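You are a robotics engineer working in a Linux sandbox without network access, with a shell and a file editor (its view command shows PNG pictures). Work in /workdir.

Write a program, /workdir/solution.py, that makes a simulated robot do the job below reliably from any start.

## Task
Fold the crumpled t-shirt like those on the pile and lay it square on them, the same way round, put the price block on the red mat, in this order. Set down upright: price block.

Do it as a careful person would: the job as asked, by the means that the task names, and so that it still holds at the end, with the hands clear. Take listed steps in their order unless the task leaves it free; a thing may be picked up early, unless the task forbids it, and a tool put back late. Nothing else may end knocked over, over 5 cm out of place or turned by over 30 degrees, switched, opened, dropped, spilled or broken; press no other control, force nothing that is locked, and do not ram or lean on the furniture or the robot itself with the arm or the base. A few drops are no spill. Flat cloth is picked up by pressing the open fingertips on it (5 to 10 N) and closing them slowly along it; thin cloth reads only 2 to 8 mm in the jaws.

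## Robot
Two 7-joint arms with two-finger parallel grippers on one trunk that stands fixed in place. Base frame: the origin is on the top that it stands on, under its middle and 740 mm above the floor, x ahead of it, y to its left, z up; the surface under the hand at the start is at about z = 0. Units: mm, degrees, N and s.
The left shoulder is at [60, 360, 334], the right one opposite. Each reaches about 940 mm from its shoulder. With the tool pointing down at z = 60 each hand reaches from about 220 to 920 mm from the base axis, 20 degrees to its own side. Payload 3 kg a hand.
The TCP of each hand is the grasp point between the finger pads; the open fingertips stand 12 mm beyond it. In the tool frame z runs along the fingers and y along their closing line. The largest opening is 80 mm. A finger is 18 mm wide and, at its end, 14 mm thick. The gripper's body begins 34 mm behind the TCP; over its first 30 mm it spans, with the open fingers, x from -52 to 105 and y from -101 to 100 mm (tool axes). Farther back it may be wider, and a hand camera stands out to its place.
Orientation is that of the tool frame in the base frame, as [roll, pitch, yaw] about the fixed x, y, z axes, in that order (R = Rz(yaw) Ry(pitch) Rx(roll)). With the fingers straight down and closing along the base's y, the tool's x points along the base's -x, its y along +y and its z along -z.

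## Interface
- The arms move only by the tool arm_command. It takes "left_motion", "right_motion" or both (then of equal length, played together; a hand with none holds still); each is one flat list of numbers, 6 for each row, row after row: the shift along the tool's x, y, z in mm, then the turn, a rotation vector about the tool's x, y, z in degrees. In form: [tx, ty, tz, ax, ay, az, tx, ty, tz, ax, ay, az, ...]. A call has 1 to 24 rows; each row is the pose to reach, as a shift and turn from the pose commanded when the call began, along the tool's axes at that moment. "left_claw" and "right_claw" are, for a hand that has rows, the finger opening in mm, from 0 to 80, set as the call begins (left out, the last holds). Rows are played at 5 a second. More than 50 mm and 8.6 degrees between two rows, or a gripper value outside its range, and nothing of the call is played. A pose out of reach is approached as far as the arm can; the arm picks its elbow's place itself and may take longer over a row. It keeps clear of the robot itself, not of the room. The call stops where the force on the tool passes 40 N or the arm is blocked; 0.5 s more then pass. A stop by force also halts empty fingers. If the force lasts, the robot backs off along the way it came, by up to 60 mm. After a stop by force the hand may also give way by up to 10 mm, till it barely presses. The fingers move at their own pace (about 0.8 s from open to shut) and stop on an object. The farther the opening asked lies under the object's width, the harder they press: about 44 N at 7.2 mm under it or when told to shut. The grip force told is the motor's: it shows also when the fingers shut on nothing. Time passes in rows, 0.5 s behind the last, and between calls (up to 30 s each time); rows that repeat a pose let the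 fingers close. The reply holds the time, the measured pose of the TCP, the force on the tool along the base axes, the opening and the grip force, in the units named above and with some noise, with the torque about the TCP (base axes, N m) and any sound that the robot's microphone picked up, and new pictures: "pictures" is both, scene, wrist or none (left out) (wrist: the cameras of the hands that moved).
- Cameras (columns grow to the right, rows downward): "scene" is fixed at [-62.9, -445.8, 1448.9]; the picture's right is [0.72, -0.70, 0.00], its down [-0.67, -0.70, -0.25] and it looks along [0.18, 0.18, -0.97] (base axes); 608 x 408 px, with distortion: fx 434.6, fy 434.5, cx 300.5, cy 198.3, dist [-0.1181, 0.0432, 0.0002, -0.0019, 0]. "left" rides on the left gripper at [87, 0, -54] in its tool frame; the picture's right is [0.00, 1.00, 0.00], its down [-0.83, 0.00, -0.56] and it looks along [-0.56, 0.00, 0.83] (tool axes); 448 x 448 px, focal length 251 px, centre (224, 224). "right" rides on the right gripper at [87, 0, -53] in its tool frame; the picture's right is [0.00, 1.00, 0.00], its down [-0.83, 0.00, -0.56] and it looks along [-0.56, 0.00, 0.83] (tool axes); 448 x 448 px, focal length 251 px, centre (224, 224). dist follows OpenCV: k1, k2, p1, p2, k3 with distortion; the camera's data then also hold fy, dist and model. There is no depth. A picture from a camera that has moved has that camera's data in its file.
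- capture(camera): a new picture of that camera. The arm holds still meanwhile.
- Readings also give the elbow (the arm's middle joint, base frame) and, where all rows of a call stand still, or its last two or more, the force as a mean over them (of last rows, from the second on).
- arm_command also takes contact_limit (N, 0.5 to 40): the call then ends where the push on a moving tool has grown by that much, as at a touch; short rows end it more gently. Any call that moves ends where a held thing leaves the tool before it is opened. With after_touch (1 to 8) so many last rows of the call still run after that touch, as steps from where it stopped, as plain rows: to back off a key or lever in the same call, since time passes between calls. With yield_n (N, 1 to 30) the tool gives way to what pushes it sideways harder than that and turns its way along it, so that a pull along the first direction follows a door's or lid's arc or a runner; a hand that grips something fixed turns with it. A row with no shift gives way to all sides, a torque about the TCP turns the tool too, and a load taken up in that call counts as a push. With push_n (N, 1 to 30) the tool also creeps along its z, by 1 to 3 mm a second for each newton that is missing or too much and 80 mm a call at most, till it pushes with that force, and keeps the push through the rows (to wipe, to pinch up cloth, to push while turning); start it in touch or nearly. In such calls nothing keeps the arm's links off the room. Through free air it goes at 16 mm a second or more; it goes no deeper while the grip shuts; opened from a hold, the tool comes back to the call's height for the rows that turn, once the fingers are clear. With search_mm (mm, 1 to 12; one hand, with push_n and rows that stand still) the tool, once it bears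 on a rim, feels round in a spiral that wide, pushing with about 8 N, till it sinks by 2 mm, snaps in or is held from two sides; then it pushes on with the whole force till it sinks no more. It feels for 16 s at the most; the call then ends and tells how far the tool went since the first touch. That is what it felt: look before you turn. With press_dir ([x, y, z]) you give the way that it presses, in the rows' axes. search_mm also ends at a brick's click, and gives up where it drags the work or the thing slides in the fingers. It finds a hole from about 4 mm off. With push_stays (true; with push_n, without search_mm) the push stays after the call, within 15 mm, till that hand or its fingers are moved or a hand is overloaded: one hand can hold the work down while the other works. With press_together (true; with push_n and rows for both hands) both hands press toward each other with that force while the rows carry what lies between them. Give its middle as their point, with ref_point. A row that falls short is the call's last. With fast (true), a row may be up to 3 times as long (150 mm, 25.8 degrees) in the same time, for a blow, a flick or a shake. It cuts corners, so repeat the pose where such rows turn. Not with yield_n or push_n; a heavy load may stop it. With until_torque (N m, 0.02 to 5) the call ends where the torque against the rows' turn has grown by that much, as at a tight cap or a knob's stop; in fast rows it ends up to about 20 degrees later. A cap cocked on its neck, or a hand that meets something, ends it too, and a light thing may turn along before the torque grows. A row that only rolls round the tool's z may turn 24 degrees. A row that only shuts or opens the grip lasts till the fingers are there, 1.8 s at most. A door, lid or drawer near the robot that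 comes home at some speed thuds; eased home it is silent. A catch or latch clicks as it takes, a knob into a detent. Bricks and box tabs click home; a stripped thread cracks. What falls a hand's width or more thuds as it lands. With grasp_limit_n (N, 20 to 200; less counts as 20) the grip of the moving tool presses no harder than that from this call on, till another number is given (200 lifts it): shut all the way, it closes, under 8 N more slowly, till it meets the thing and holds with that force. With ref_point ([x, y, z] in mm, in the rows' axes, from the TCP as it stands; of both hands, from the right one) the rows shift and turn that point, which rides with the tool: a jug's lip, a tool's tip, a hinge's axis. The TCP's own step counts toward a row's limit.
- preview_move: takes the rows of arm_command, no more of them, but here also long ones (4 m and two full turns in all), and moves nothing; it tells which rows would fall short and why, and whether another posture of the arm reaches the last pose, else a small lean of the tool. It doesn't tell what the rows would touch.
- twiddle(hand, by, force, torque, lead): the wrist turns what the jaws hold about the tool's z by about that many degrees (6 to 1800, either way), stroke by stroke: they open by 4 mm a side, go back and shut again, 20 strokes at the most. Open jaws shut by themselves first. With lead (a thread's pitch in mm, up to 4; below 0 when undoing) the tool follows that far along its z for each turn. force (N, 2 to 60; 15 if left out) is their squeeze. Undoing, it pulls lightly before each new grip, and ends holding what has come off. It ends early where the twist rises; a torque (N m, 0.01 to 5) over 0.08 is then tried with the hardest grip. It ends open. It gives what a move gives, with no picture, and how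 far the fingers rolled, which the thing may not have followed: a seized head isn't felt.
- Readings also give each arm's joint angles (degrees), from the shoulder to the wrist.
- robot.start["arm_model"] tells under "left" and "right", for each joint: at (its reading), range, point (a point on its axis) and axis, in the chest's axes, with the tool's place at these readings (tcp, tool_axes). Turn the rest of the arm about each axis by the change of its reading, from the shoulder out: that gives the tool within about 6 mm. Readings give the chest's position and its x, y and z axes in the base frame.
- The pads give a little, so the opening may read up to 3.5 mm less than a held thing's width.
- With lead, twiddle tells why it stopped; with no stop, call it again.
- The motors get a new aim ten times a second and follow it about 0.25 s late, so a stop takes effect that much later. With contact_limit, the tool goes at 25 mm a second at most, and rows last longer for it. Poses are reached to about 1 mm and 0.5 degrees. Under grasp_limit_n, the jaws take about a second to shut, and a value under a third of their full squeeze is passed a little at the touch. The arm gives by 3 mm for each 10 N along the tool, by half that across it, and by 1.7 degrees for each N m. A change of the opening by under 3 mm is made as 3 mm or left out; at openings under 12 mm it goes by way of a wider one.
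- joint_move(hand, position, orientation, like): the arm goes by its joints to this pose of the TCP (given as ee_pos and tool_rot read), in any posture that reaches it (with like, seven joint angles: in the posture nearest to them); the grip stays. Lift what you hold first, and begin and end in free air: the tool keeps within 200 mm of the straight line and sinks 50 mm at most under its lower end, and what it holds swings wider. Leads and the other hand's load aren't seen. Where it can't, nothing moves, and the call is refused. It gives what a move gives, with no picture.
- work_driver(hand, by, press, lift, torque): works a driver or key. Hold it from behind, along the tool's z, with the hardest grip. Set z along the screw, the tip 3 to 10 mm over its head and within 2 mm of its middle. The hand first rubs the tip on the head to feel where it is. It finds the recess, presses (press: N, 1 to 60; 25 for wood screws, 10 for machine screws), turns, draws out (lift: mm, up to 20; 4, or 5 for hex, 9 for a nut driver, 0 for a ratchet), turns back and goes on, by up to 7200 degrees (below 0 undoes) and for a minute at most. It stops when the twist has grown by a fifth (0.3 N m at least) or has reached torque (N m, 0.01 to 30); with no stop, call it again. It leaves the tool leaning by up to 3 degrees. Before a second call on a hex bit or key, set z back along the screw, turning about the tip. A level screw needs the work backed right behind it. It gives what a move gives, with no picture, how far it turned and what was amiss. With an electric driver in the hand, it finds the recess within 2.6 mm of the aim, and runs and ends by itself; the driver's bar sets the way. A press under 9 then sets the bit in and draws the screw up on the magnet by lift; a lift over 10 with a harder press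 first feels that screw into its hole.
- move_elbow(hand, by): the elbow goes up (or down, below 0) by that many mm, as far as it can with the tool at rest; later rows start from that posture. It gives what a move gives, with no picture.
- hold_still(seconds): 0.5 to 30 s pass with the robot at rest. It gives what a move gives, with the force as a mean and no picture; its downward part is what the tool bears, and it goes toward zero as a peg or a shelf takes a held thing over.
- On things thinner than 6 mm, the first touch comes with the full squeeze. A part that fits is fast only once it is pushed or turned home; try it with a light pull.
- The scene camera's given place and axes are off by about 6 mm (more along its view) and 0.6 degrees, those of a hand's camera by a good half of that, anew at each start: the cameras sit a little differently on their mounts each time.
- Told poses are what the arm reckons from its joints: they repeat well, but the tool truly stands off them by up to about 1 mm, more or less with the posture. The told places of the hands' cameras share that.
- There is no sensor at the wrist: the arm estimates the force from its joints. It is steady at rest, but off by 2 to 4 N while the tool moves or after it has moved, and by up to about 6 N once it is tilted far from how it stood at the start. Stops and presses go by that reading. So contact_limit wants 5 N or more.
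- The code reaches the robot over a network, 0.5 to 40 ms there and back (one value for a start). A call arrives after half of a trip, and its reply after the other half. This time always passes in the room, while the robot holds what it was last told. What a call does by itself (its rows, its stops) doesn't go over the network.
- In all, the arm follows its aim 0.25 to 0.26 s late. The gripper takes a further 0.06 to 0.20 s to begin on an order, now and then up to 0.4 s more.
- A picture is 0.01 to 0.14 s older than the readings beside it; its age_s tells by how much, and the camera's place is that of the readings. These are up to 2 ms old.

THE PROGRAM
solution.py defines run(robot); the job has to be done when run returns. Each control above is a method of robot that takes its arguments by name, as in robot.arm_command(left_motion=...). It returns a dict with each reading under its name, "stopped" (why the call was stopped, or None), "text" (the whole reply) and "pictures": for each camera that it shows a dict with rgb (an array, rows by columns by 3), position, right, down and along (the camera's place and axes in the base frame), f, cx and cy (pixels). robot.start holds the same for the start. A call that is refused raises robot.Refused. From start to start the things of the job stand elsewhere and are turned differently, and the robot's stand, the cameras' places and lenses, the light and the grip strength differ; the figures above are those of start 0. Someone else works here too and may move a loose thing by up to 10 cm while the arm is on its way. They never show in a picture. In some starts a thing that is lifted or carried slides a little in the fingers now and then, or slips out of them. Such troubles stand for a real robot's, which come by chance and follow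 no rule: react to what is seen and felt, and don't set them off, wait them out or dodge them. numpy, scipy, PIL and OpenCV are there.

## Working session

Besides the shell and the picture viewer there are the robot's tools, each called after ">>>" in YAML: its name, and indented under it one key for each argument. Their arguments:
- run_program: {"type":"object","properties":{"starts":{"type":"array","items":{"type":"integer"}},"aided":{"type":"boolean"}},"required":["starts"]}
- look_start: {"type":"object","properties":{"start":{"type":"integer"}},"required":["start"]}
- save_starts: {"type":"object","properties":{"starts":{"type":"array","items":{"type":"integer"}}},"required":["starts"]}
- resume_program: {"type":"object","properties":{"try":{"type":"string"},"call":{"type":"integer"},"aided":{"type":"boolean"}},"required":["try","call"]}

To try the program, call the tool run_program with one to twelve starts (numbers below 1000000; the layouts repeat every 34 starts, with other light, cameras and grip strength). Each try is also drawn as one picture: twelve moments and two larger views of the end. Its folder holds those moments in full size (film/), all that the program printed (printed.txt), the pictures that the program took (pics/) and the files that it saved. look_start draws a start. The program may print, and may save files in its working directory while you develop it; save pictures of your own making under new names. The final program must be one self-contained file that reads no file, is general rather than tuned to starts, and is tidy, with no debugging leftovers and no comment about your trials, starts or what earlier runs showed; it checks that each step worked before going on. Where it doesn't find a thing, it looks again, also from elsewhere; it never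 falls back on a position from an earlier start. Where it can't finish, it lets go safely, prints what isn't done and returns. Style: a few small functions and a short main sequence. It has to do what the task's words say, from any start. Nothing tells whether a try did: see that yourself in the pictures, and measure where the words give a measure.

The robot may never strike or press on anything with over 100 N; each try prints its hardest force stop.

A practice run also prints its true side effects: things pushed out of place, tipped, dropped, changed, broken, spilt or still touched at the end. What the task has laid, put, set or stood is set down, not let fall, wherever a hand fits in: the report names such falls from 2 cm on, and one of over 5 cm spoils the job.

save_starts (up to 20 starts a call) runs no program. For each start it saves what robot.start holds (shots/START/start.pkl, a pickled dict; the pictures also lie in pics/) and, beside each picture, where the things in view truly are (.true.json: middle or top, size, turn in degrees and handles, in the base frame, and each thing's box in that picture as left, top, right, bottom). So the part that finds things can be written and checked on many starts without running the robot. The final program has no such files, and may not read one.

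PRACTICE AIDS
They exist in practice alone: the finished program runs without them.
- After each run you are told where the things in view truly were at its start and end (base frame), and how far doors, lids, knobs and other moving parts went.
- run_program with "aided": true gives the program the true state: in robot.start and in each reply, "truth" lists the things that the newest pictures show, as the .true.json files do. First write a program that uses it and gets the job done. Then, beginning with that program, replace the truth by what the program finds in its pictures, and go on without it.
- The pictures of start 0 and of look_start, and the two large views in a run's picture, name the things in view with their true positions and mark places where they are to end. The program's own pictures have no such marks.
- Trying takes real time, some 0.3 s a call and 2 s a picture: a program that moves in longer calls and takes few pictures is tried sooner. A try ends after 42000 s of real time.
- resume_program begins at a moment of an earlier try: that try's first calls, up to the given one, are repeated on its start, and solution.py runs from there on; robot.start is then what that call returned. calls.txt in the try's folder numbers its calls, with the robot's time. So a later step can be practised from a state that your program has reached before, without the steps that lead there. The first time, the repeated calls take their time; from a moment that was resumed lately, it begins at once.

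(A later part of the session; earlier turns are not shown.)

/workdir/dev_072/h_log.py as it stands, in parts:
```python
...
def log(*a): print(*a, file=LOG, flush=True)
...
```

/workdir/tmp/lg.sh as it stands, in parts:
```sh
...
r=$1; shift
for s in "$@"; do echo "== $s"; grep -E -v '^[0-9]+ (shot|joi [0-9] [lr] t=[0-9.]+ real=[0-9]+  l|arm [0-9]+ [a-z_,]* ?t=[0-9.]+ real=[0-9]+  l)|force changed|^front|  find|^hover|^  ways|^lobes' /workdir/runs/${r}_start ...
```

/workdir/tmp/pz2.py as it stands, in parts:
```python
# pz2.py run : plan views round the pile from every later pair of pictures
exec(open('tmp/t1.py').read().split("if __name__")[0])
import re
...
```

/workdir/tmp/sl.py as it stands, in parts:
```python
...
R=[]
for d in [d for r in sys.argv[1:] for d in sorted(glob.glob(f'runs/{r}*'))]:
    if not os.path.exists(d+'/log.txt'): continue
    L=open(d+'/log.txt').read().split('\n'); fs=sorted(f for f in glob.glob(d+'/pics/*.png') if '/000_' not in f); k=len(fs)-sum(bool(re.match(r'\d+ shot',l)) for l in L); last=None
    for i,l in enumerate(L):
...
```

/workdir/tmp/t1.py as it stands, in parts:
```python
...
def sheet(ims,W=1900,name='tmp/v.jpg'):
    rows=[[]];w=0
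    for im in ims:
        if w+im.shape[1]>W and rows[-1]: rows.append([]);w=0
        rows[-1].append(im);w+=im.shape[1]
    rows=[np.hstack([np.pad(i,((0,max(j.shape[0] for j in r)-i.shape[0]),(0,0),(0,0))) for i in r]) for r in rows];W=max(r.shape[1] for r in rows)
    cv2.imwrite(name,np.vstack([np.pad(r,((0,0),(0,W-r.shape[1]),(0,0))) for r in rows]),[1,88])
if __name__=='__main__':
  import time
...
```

>>> run_program:
  starts: [444,447,449,451,452,454,463,465,469,473,474,475]
  aided: true

```text
start 444: the program ran to its end; ended at 391 s after 207 calls; force stops 0; side effects: none; picture: runs/077_start444/film.png
truly, at the start (base frame, mm): yellow t-shirt middle [143.0, 95.0, 28.0], its own corners (two of the hem, then the upper outer ends) [[208.0, 103.0, 2.0], [148.0, 172.0, 2.0], [109.0, 186.0, 1.0], [215.0, 36.0, 1.0]], the middle of its top edge [43.0, 75.0, 2.0], 21% lying open; price block middle [382.0, 768.0, 17.0], turned 27.0 degrees; red mat top [375.0, 575.0, 3.0], turned 90.0 degrees
truly, at the end (base frame, mm): yellow t-shirt middle [76.0, 554.0, 51.0], its own corners (two of the hem, then the upper outer ends) [[-12.0, 534.0, 51.0], [1.0, 604.0, 51.0], [69.0, 561.0, 50.0], [55.0, 576.0, 66.0]], the middle of its top edge [-38.0, 579.0, 43.0], 29% lying open; price block middle [382.0, 768.0, 17.0], turned 27.0 degrees; red mat top [375.0, 575.0, 3.0], turned 90.0 degrees
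Stopped, because row 1 steps farther than a row can; nothing moved. Not done: lay it square on the pile; put the price block on the red mat.

start 447: the program ran to its end; ended at 346 s after 195 calls; force stops 0; side effects: none; picture: runs/077_start447/film.png
truly, at the start (base frame, mm): yellow t-shirt middle [196.0, 23.0, 28.0], its own corners (two of the hem, then the upper outer ends) [[261.0, 25.0, 2.0], [208.0, 99.0, 2.0], [171.0, 116.0, 1.0], [262.0, -42.0, 1.0]], the middle of its top edge [94.0, 13.0, 2.0], 20% lying open; price block middle [390.0, 743.0, 17.0], turned -70.0 degrees; red mat top [375.0, 575.0, 3.0], turned 90.0 degrees
truly, at the end (base frame, mm): yellow t-shirt middle [166.0, 606.0, 55.0], its own corners (two of the hem, then the upper outer ends) [[109.0, 545.0, 51.0], [79.0, 599.0, 55.0], [162.0, 603.0, 47.0], [176.0, 553.0, 51.0]], the middle of its top edge [60.0, 571.0, 43.0], 28% lying open; price block middle [376.0, 575.0, 20.0], turned -90.0 degrees; red mat top [375.0, 575.0, 3.0], turned 90.0 degrees
Done.

start 449: the program ran to its end; ended at 400 s after 227 calls; force stops 0; side effects: none; picture: runs/077_start449/film.png
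truly, at the start (base frame, mm): yellow t-shirt middle [161.0, 88.0, 28.0], its own corners (two of the hem, then the upper outer ends) [[226.0, 78.0, 2.0], [187.0, 161.0, 2.0], [154.0, 184.0, 1.0], [215.0, 12.0, 1.0]], the middle of its top edge [60.0, 97.0, 2.0], 20% lying open; price block middle [374.0, 684.0, 17.0], turned -89.0 degrees; red mat top [375.0, 575.0, 3.0], turned 90.0 degrees; folded yellow t-shirt middle [145.0, 568.0, 31.0], turned 72.0 degrees; folded yellow t-shirt middle [136.0, 566.0, 10.0], turned 70.0 degrees
truly, at the end (base frame, mm): yellow t-shirt middle [152.0, 565.0, 50.0], its own corners (two of the hem, then the upper outer ends) [[48.0, 561.0, 52.0], [78.0, 625.0, 50.0], [130.0, 554.0, 50.0], [140.0, 466.0, 36.0]], the middle of its top edge [42.0, 584.0, 45.0], 28% lying open; price block middle [377.0, 574.0, 20.0], turned -89.0 degrees; red mat top [375.0, 575.0, 3.0], turned 90.0 degrees
Not done: the shirt lies on the pile, but not quite square.

start 451: the program ran to its end; ended at 410 s after 217 calls; force stops 0; side effects: none; picture: runs/077_start451/film.png
truly, at the start (base frame, mm): yellow t-shirt middle [288.0, -385.0, 28.0], its own corners (two of the hem, then the upper outer ends) [[343.0, -421.0, 2.0], [342.0, -329.0, 2.0], [321.0, -294.0, 1.0], [306.0, -477.0, 1.0]], the middle of its top edge [199.0, -336.0, 2.0], 21% lying open; price block middle [453.0, 296.0, 17.0], turned 5.0 degrees; red mat top [425.0, 125.0, 3.0], turned 90.0 degrees
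truly, at the end (base frame, mm): yellow t-shirt middle [235.0, 103.0, 56.0], its own corners (two of the hem, then the upper outer ends) [[125.0, 110.0, 50.0], [165.0, 150.0, 59.0], [227.0, 82.0, 47.0], [234.0, 41.0, 50.0]], the middle of its top edge [137.0, 144.0, 53.0], 25% lying open; price block middle [420.0, 126.0, 20.0], turned -90.0 degrees; red mat top [425.0, 125.0, 3.0], turned 90.0 degrees
Done.

start 452: the program ran to its end; ended at 366 s after 196 calls; force stops 0; side effects: none; picture: runs/077_start452/film.png
truly, at the start (base frame, mm): yellow t-shirt middle [282.0, -309.0, 28.0], its own corners (two of the hem, then the upper outer ends) [[341.0, -338.0, 2.0], [328.0, -247.0, 2.0], [303.0, -215.0, 1.0], [310.0, -398.0, 1.0]], the middle of its top edge [188.0, -271.0, 2.0], 21% lying open; price block middle [416.0, 347.0, 17.0], turned -55.0 degrees; red mat top [425.0, 225.0, 3.0], turned 90.0 degrees
truly, at the end (base frame, mm): yellow t-shirt middle [259.0, 131.0, 55.0], its own corners (two of the hem, then the upper outer ends) [[184.0, 48.0, 60.0], [184.0, 169.0, 51.0], [286.0, 188.0, 51.0], [249.0, 60.0, 52.0]], the middle of its top edge [158.0, 151.0, 44.0], 26% lying open; price block middle [426.0, 239.0, 20.0], turned -120.0 degrees; red mat top [425.0, 225.0, 3.0], turned 90.0 degrees
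Done.

start 454: the program ran to its end; ended at 393 s after 213 calls; force stops 0; side effects: none; picture: runs/077_start454/film.png
truly, at the start (base frame, mm): yellow t-shirt middle [315.0, -203.0, 28.0], its own corners (two of the hem, then the upper outer ends) [[366.0, -245.0, 2.0], [375.0, -153.0, 2.0], [358.0, -116.0, 1.0], [322.0, -296.0, 1.0]], the middle of its top edge [232.0, -144.0, 2.0], 20% lying open; price block middle [436.0, 358.0, 17.0], turned -60.0 degrees; red mat top [425.0, 225.0, 3.0], turned 90.0 degrees; folded yellow t-shirt middle [273.0, 151.0, 31.0], turned 83.0 degrees; folded yellow t-shirt middle [263.0, 155.0, 10.0], turned 80.0 degrees
truly, at the end (base frame, mm): yellow t-shirt middle [273.0, 110.0, 48.0], its own corners (two of the hem, then the upper outer ends) [[291.0, -34.0, 5.0], [165.0, 37.0, 46.0], [247.0, 142.0, 55.0], [311.0, 31.0, 23.0]], the middle of its top edge [188.0, 163.0, 43.0], 33% lying open; price block middle [424.0, 226.0, 20.0], turned -90.0 degrees; red mat top [425.0, 225.0, 3.0], turned 90.0 degrees
Not done: the shirt lies on the pile, but not quite square.

start 463: the program ran to its end; ended at 394 s after 235 calls; force stops 0; side effects: none; picture: runs/077_start463/film.png
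truly, at the start (base frame, mm): yellow t-shirt middle [286.0, -9.0, 28.0], its own corners (two of the hem, then the upper outer ends) [[351.0, -22.0, 2.0], [314.0, 63.0, 2.0], [282.0, 87.0, 1.0], [337.0, -87.0, 1.0]], the middle of its top edge [185.0, 2.0, 2.0], 20% lying open; price block middle [392.0, 667.0, 17.0], turned -30.0 degrees; red mat top [425.0, 525.0, 3.0], turned 90.0 degrees; folded yellow t-shirt middle [185.0, 596.0, 31.0], turned 96.0 degrees; folded yellow t-shirt middle [173.0, 588.0, 10.0], turned 93.0 degrees
truly, at the end (base frame, mm): yellow t-shirt middle [192.0, 613.0, 47.0], its own corners (two of the hem, then the upper outer ends) [[109.0, 588.0, 50.0], [97.0, 677.0, 36.0], [184.0, 680.0, 37.0], [185.0, 559.0, 51.0]], the middle of its top edge [88.0, 611.0, 47.0], 29% lying open; price block middle [425.0, 510.0, 20.0], turned -90.0 degrees; red mat top [425.0, 525.0, 3.0], turned 90.0 degrees
Not done: the shirt lies on the pile, but not quite square.

start 465: the program ran to its end; ended at 437 s after 243 calls; force stops 0; side effects: none; picture: runs/077_start465/film.png
truly, at the start (base frame, mm): yellow t-shirt middle [302.0, -274.0, 28.0], its own corners (two of the hem, then the upper outer ends) [[367.0, -275.0, 2.0], [317.0, -199.0, 2.0], [280.0, -180.0, 1.0], [365.0, -343.0, 1.0]], the middle of its top edge [200.0, -281.0, 2.0], 21% lying open; price block middle [456.0, 343.0, 17.0], turned 89.0 degrees; red mat top [425.0, 225.0, 3.0], turned 90.0 degrees
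truly, at the end (base frame, mm): yellow t-shirt middle [224.0, 133.0, 54.0], its own corners (two of the hem, then the upper outer ends) [[132.0, 131.0, 51.0], [170.0, 195.0, 51.0], [199.0, 144.0, 47.0], [184.0, 34.0, 40.0]], the middle of its top edge [122.0, 185.0, 43.0], 30% lying open; price block middle [424.0, 239.0, 20.0], turned 90.0 degrees; red mat top [425.0, 225.0, 3.0], turned 90.0 degrees
Done.

start 469: the program ran to its end; ended at 332 s after 174 calls; force stops 0; side effects: none; picture: runs/077_start469/film.png
truly, at the start (base frame, mm): yellow t-shirt middle [168.0, 60.0, 28.0], its own corners (two of the hem, then the upper outer ends) [[224.0, 27.0, 2.0], [218.0, 119.0, 2.0], [195.0, 152.0, 1.0], [190.0, -31.0, 1.0]], the middle of its top edge [76.0, 104.0, 2.0], 21% lying open; price block middle [345.0, 818.0, 17.0], turned -127.0 degrees; red mat top [325.0, 575.0, 3.0], turned 90.0 degrees; folded yellow t-shirt middle [127.0, 640.0, 31.0], turned 101.0 degrees; folded yellow t-shirt middle [116.0, 628.0, 10.0], turned 99.0 degrees
truly, at the end (base frame, mm): yellow t-shirt middle [333.0, -153.0, 12.0], its own corners (two of the hem, then the upper outer ends) [[311.0, -165.0, 9.0], [319.0, -88.0, 5.0], [383.0, -39.0, 1.0], [296.0, -299.0, 1.0]], the middle of its top edge [183.0, -136.0, 2.0], 40% lying open; price block middle [345.0, 818.0, 17.0], turned -127.0 degrees; red mat top [325.0, 575.0, 3.0], turned 90.0 degrees
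Stopped, because the shirt has not kept its shape. Not done: lay it square on the pile; put the price block on the red mat.

start 473: the program ran to its end; ended at 410 s after 227 calls; force stops 0; side effects: none; picture: runs/077_start473/film.png
truly, at the start (base frame, mm): yellow t-shirt middle [182.0, 112.0, 28.0], its own corners (two of the hem, then the upper outer ends) [[242.0, 85.0, 2.0], [226.0, 176.0, 2.0], [199.0, 207.0, 1.0], [215.0, 24.0, 1.0]], the middle of its top edge [86.0, 145.0, 2.0], 20% lying open; price block middle [352.0, 732.0, 17.0], turned -16.0 degrees; red mat top [375.0, 575.0, 3.0], turned 90.0 degrees; folded yellow t-shirt middle [68.0, 590.0, 31.0], turned 103.0 degrees
truly, at the end (base frame, mm): yellow t-shirt middle [75.0, 589.0, 54.0], its own corners (two of the hem, then the upper outer ends) [[-2.0, 540.0, 51.0], [-15.0, 596.0, 50.0], [55.0, 649.0, 52.0], [108.0, 535.0, 51.0]], the middle of its top edge [-20.0, 544.0, 44.0], 28% lying open; price block middle [374.0, 573.0, 20.0], turned -90.0 degrees; red mat top [375.0, 575.0, 3.0], turned 90.0 degrees
Done.

start 474: the program ran to its end; ended at 27 s after 16 calls; force stops 0; side effects: none; picture: runs/077_start474/film.png
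truly, at the start (base frame, mm): yellow t-shirt middle [263.0, 155.0, 28.0], its own corners (two of the hem, then the upper outer ends) [[328.0, 156.0, 2.0], [276.0, 231.0, 2.0], [239.0, 249.0, 1.0], [328.0, 89.0, 1.0]], the middle of its top edge [161.0, 146.0, 2.0], 20% lying open; price block middle [401.0, 729.0, 17.0], turned 59.0 degrees; red mat top [375.0, 575.0, 3.0], turned 90.0 degrees; folded yellow t-shirt middle [186.0, 603.0, 31.0], turned 112.0 degrees; folded yellow t-shirt middle [178.0, 595.0, 10.0], turned 110.0 degrees
truly, at the end (base frame, mm): yellow t-shirt middle [263.0, 155.0, 28.0], its own corners (two of the hem, then the upper outer ends) [[328.0, 156.0, 2.0], [276.0, 231.0, 2.0], [239.0, 249.0, 1.0], [328.0, 89.0, 1.0]], the middle of its top edge [161.0, 146.0, 2.0], 20% lying open; price block middle [401.0, 729.0, 17.0], turned 59.0 degrees; red mat top [375.0, 575.0, 3.0], turned 90.0 degrees
Stopped, because no print shows on the folded shirt. Not done: fold the shirt; lay it square on the pile; put the price block on the red mat.

start 475: the program ran to its end; ended at 316 s after 182 calls; force stops 0; side effects: none; picture: runs/077_start475/film.png
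truly, at the start (base frame, mm): yellow t-shirt middle [303.0, 66.0, 28.0], its own corners (two of the hem, then the upper outer ends) [[358.0, 30.0, 2.0], [357.0, 122.0, 2.0], [336.0, 157.0, 1.0], [320.0, -26.0, 1.0]], the middle of its top edge [214.0, 116.0, 2.0], 20% lying open; price block middle [331.0, 747.0, 17.0], turned 28.0 degrees; red mat top [425.0, 525.0, 3.0], turned 90.0 degrees; folded yellow t-shirt middle [204.0, 548.0, 31.0], turned 111.0 degrees; folded yellow t-shirt middle [196.0, 540.0, 10.0], turned 109.0 degrees
truly, at the end (base frame, mm): yellow t-shirt middle [215.0, 558.0, 55.0], its own corners (two of the hem, then the upper outer ends) [[150.0, 474.0, 51.0], [121.0, 559.0, 53.0], [202.0, 601.0, 50.0], [250.0, 483.0, 51.0]], the middle of its top edge [113.0, 528.0, 44.0], 28% lying open; price block middle [426.0, 524.0, 20.0], turned 45.0 degrees; red mat top [425.0, 525.0, 3.0], turned 90.0 degrees
Done.
```

```bash
cd /workdir; tail -12 runs/077_start444/log.txt | sed -E 's/ real=[0-9]*//;s/ r\(.*//' | cut -c1-200; echo; cut -c1-130 runs/077_start474/log.txt | grep -v joi; python3 tmp/seq.py 077_start444 077_start449 077_start454 077_start463 077_start469 077_start451 077_start465 077_start452 077_start447 077_start473 077_start475
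```

```text
199 arm 2  t=375.5  l(84 522 120) F1 o5.4 j-30,59,173,39
200 shot left [([[-25, 559, 51], [-12, 628, 51], [56, 585, 52], [41, 603, 68]], [-52.0, 604.0, 43.0], 0.26, 138.0)]
peek1 1
201 arm 2  t=376.9  l(101 492 97) F1 o5.4 j-86,96,173,77
     ['left hand out of reach, approached as far as the arm can: row 2 (row 2: joint 4 at its end (1 is at the shoulder); short by 5.0 mm and 1.0 degrees)']
202 arm 24  t=380.0  l(100 491 97) F1 o28.6 j-98,99,173,80
     ['left hand out of reach, approached as far as the arm can: row 11 (row 11: joint 2, 4, 7 at its end (1 is at the shoulder); short by 1.0 mm and 4.0 degrees)']
203 arm_command REFUSED None 0 0 row 1 steps farther than a row can; nothing moved
204 arm 5  t=381.6  l(100 491 132) F0 o48.6 j-94,88,173,69
205 arm 4  t=383.6  l(100 492 196) F0 o79.9 j-83,85,158,41
206 arm 1  t=385.1  l(100 492 197) F0 o79.9 j-83,85,158,41
207 joi 0 l t=391.4  l(330 640 480) F0 o79.9 j-37,1,135,-10

trueblock (401.0, 729.0, 149.0)
truepile (186.0, 603.0, -158.0)
4 shot left [([[328, 156, 2], [276, 231, 2], [239, 249, 1], [328, 89, 1]], [161.0, 146.0, 2.0], 0.2, 73.0)]
5 shot right [([[328, 156, 2], [276, 231, 2], [239, 249, 1], [328, 89, 1]], [161.0, 146.0, 2.0], 0.2, 73.0)]
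8 shot left [([[328, 156, 2], [276, 231, 2], [239, 249, 1], [328, 89, 1]], [161.0, 146.0, 2.0], 0.2, 73.0)]
9 shot right [([[328, 156, 2], [276, 231, 2], [239, 249, 1], [328, 89, 1]], [161.0, 146.0, 2.0], 0.2, 73.0)]
front [(np.float64(471.0), 0.044), (np.float64(331.0), 0.005), (np.float64(375.0), 0.004)]
12 shot left [([[328, 156, 2], [276, 231, 2], [239, 249, 1], [328, 89, 1]], [161.0, 146.0, 2.0], 0.2, 73.0)]
14 shot left [([[328, 156, 2], [276, 231, 2], [239, 249, 1], [328, 89, 1]], [161.0, 146.0, 2.0], 0.2, 73.0)]
15 arm 1  t=23.3 real=17  l(151 654 330) F-1 o80.0 j-32,-1,148,-1 r(330 -640 480) F0 o80.0 j-37,0,134,-11
```

View /workdir/tmp/v.jpg

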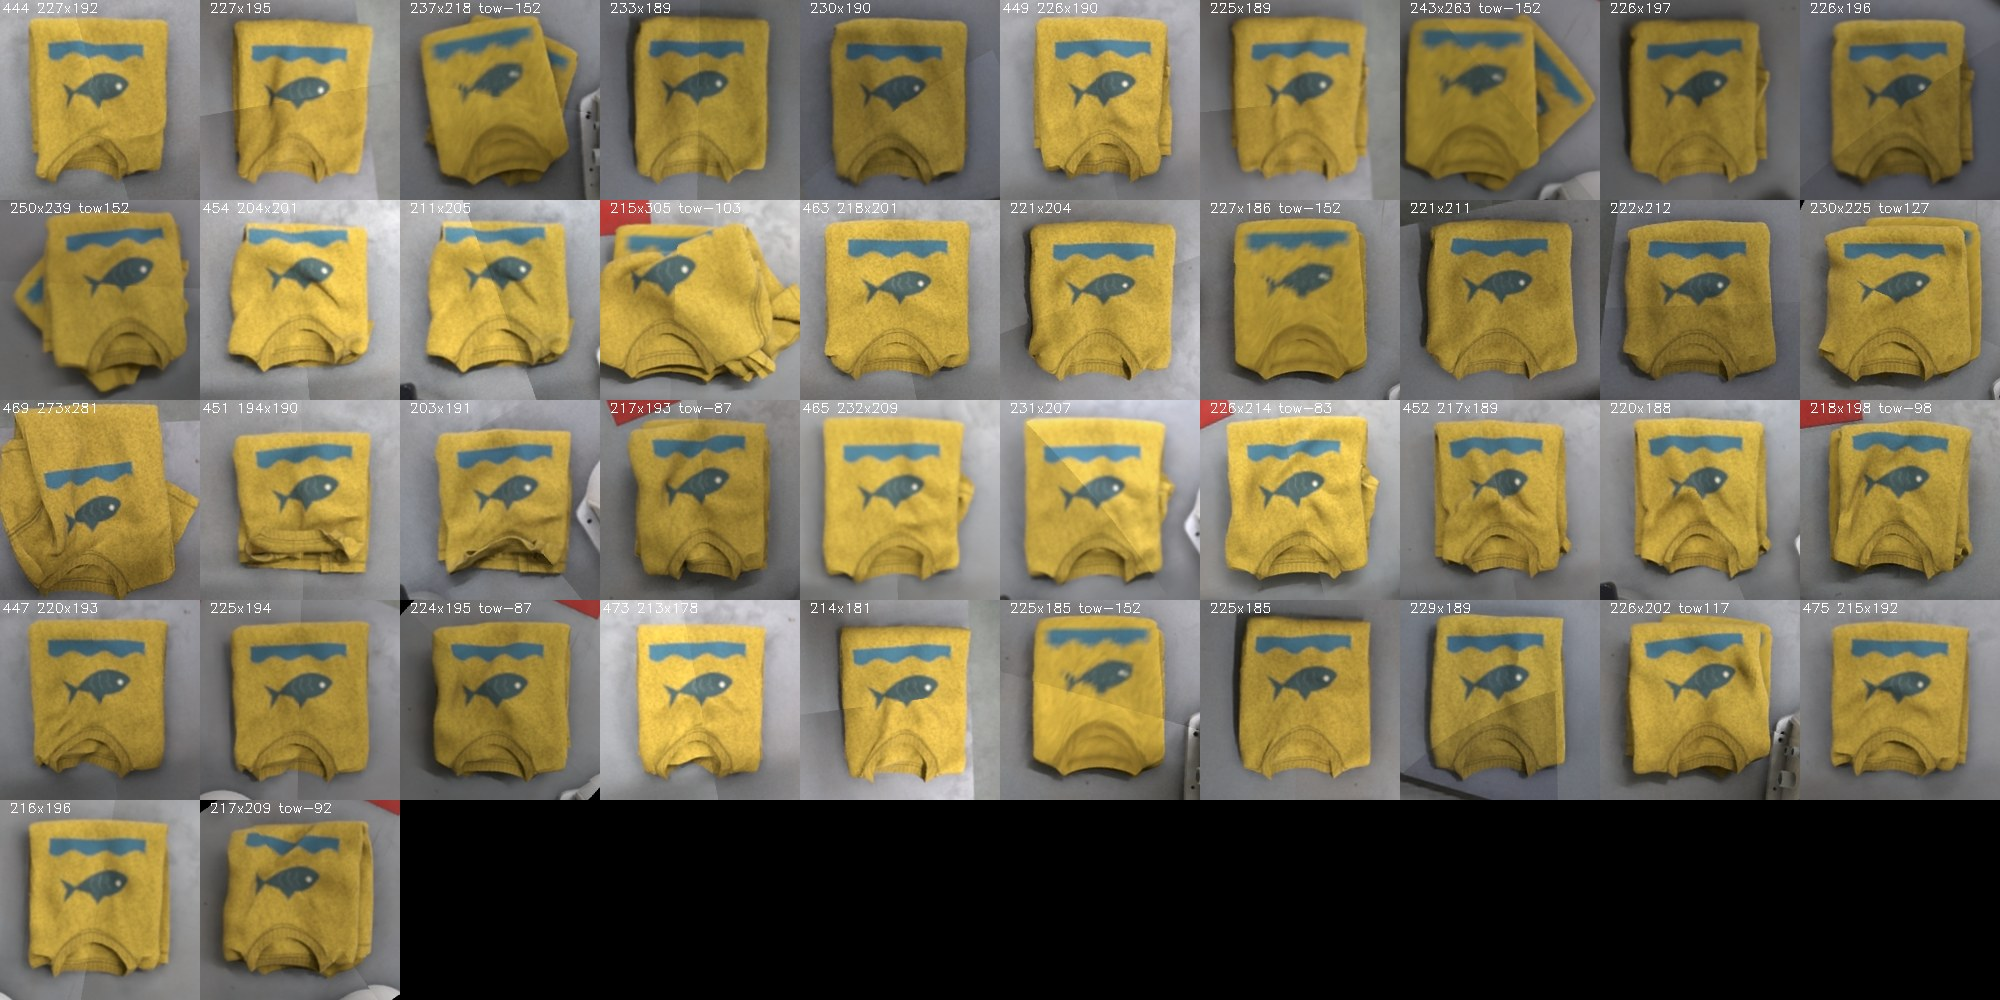

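```bash
cd /workdir; python3 - <<'E'
import glob,re,numpy as np
for f in sorted(glob.glob('runs/077*/log.txt')):
    out=[]; p0=None
    for l in open(f):
        if l.startswith('draw '): out.append('| tow'+l.split()[1])
        if l.startswith('peek'): out.append(l.split()[0][-1]+':')
        if l.startswith('truepile'):
            v=np.array(eval(l[9:].replace('np.float64','')))
            if p0 is None: p0=v
            else: out.append('(%d,%d,%d°)'%(*(v-p0)[:2],(v[2]-p0[2]+180)%360-180))
        if l.startswith('square'): out.append('end'); break
    s=int(f.split('start')[1][:3]); print(s,'L%d'%(s%34),*out)
E
cat > tmp/pk2.py <<'E'
exec(open('tmp/t1.py').read().split("if __name__")[0])
import re
ims=[]
for d in [d for r in sys.argv[1:] for d in sorted(glob.glob(f'runs/{r}*'))]:
    fs=sorted(f for f in glob.glob(d+'/pics/*.png') if '/000_' not in f); L=open(d+'/log.txt').read().split('\n'); k=len(fs)-sum(bool(re.match(r'\d+ shot',l)) for l in L)
    for l in L:
        if re.match(r'\d+ shot',l): k+=1
        elif re.match('peek. 1',l): im=cv2.resize(cv2.imread(fs[k-1])[:320],None,fx=.53,fy=.53); cv2.putText(im,d[-3:]+l[:5],(4,14),0,.45,(255,255,255),1); ims.append(im)
for f in sorted(glob.glob('runs/077_start474/pics/*.png'))[-4:]: ims.append(cv2.resize(cv2.imread(f),None,fx=.7,fy=.7))
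sheet(ims,1900)
E
python3 tmp/pk2.py 077
```

```text
444 L2 | tow-152 (-6,6,27°) 0: 1: | tow132 0: 1:
447 L5 | tow-87 0: (-6,10,3°) 1: end
449 L7 | tow-152 (-25,36,48°) 0: 1: | tow152 (-18,29,46°) 0: 1: end
451 L9 (5,8,-2°) | tow-87 0: (7,13,-1°) 1: end
452 L10 | tow-98 0: (2,19,5°) 1: end
454 L12 | tow-103 0: 1: end
463 L21 | tow-152 0: 1: | tow127 0: (7,-13,-4°) 1: (13,-23,-7°) end
465 L23 | tow-83 0: (2,11,2°) 1: end
469 L27
473 L31 | tow-152 0: 1: | tow117 0: (14,-21,-2°) 1: end
474 L32
475 L33 | tow-92 0: (-3,8,3°) 1: end
```

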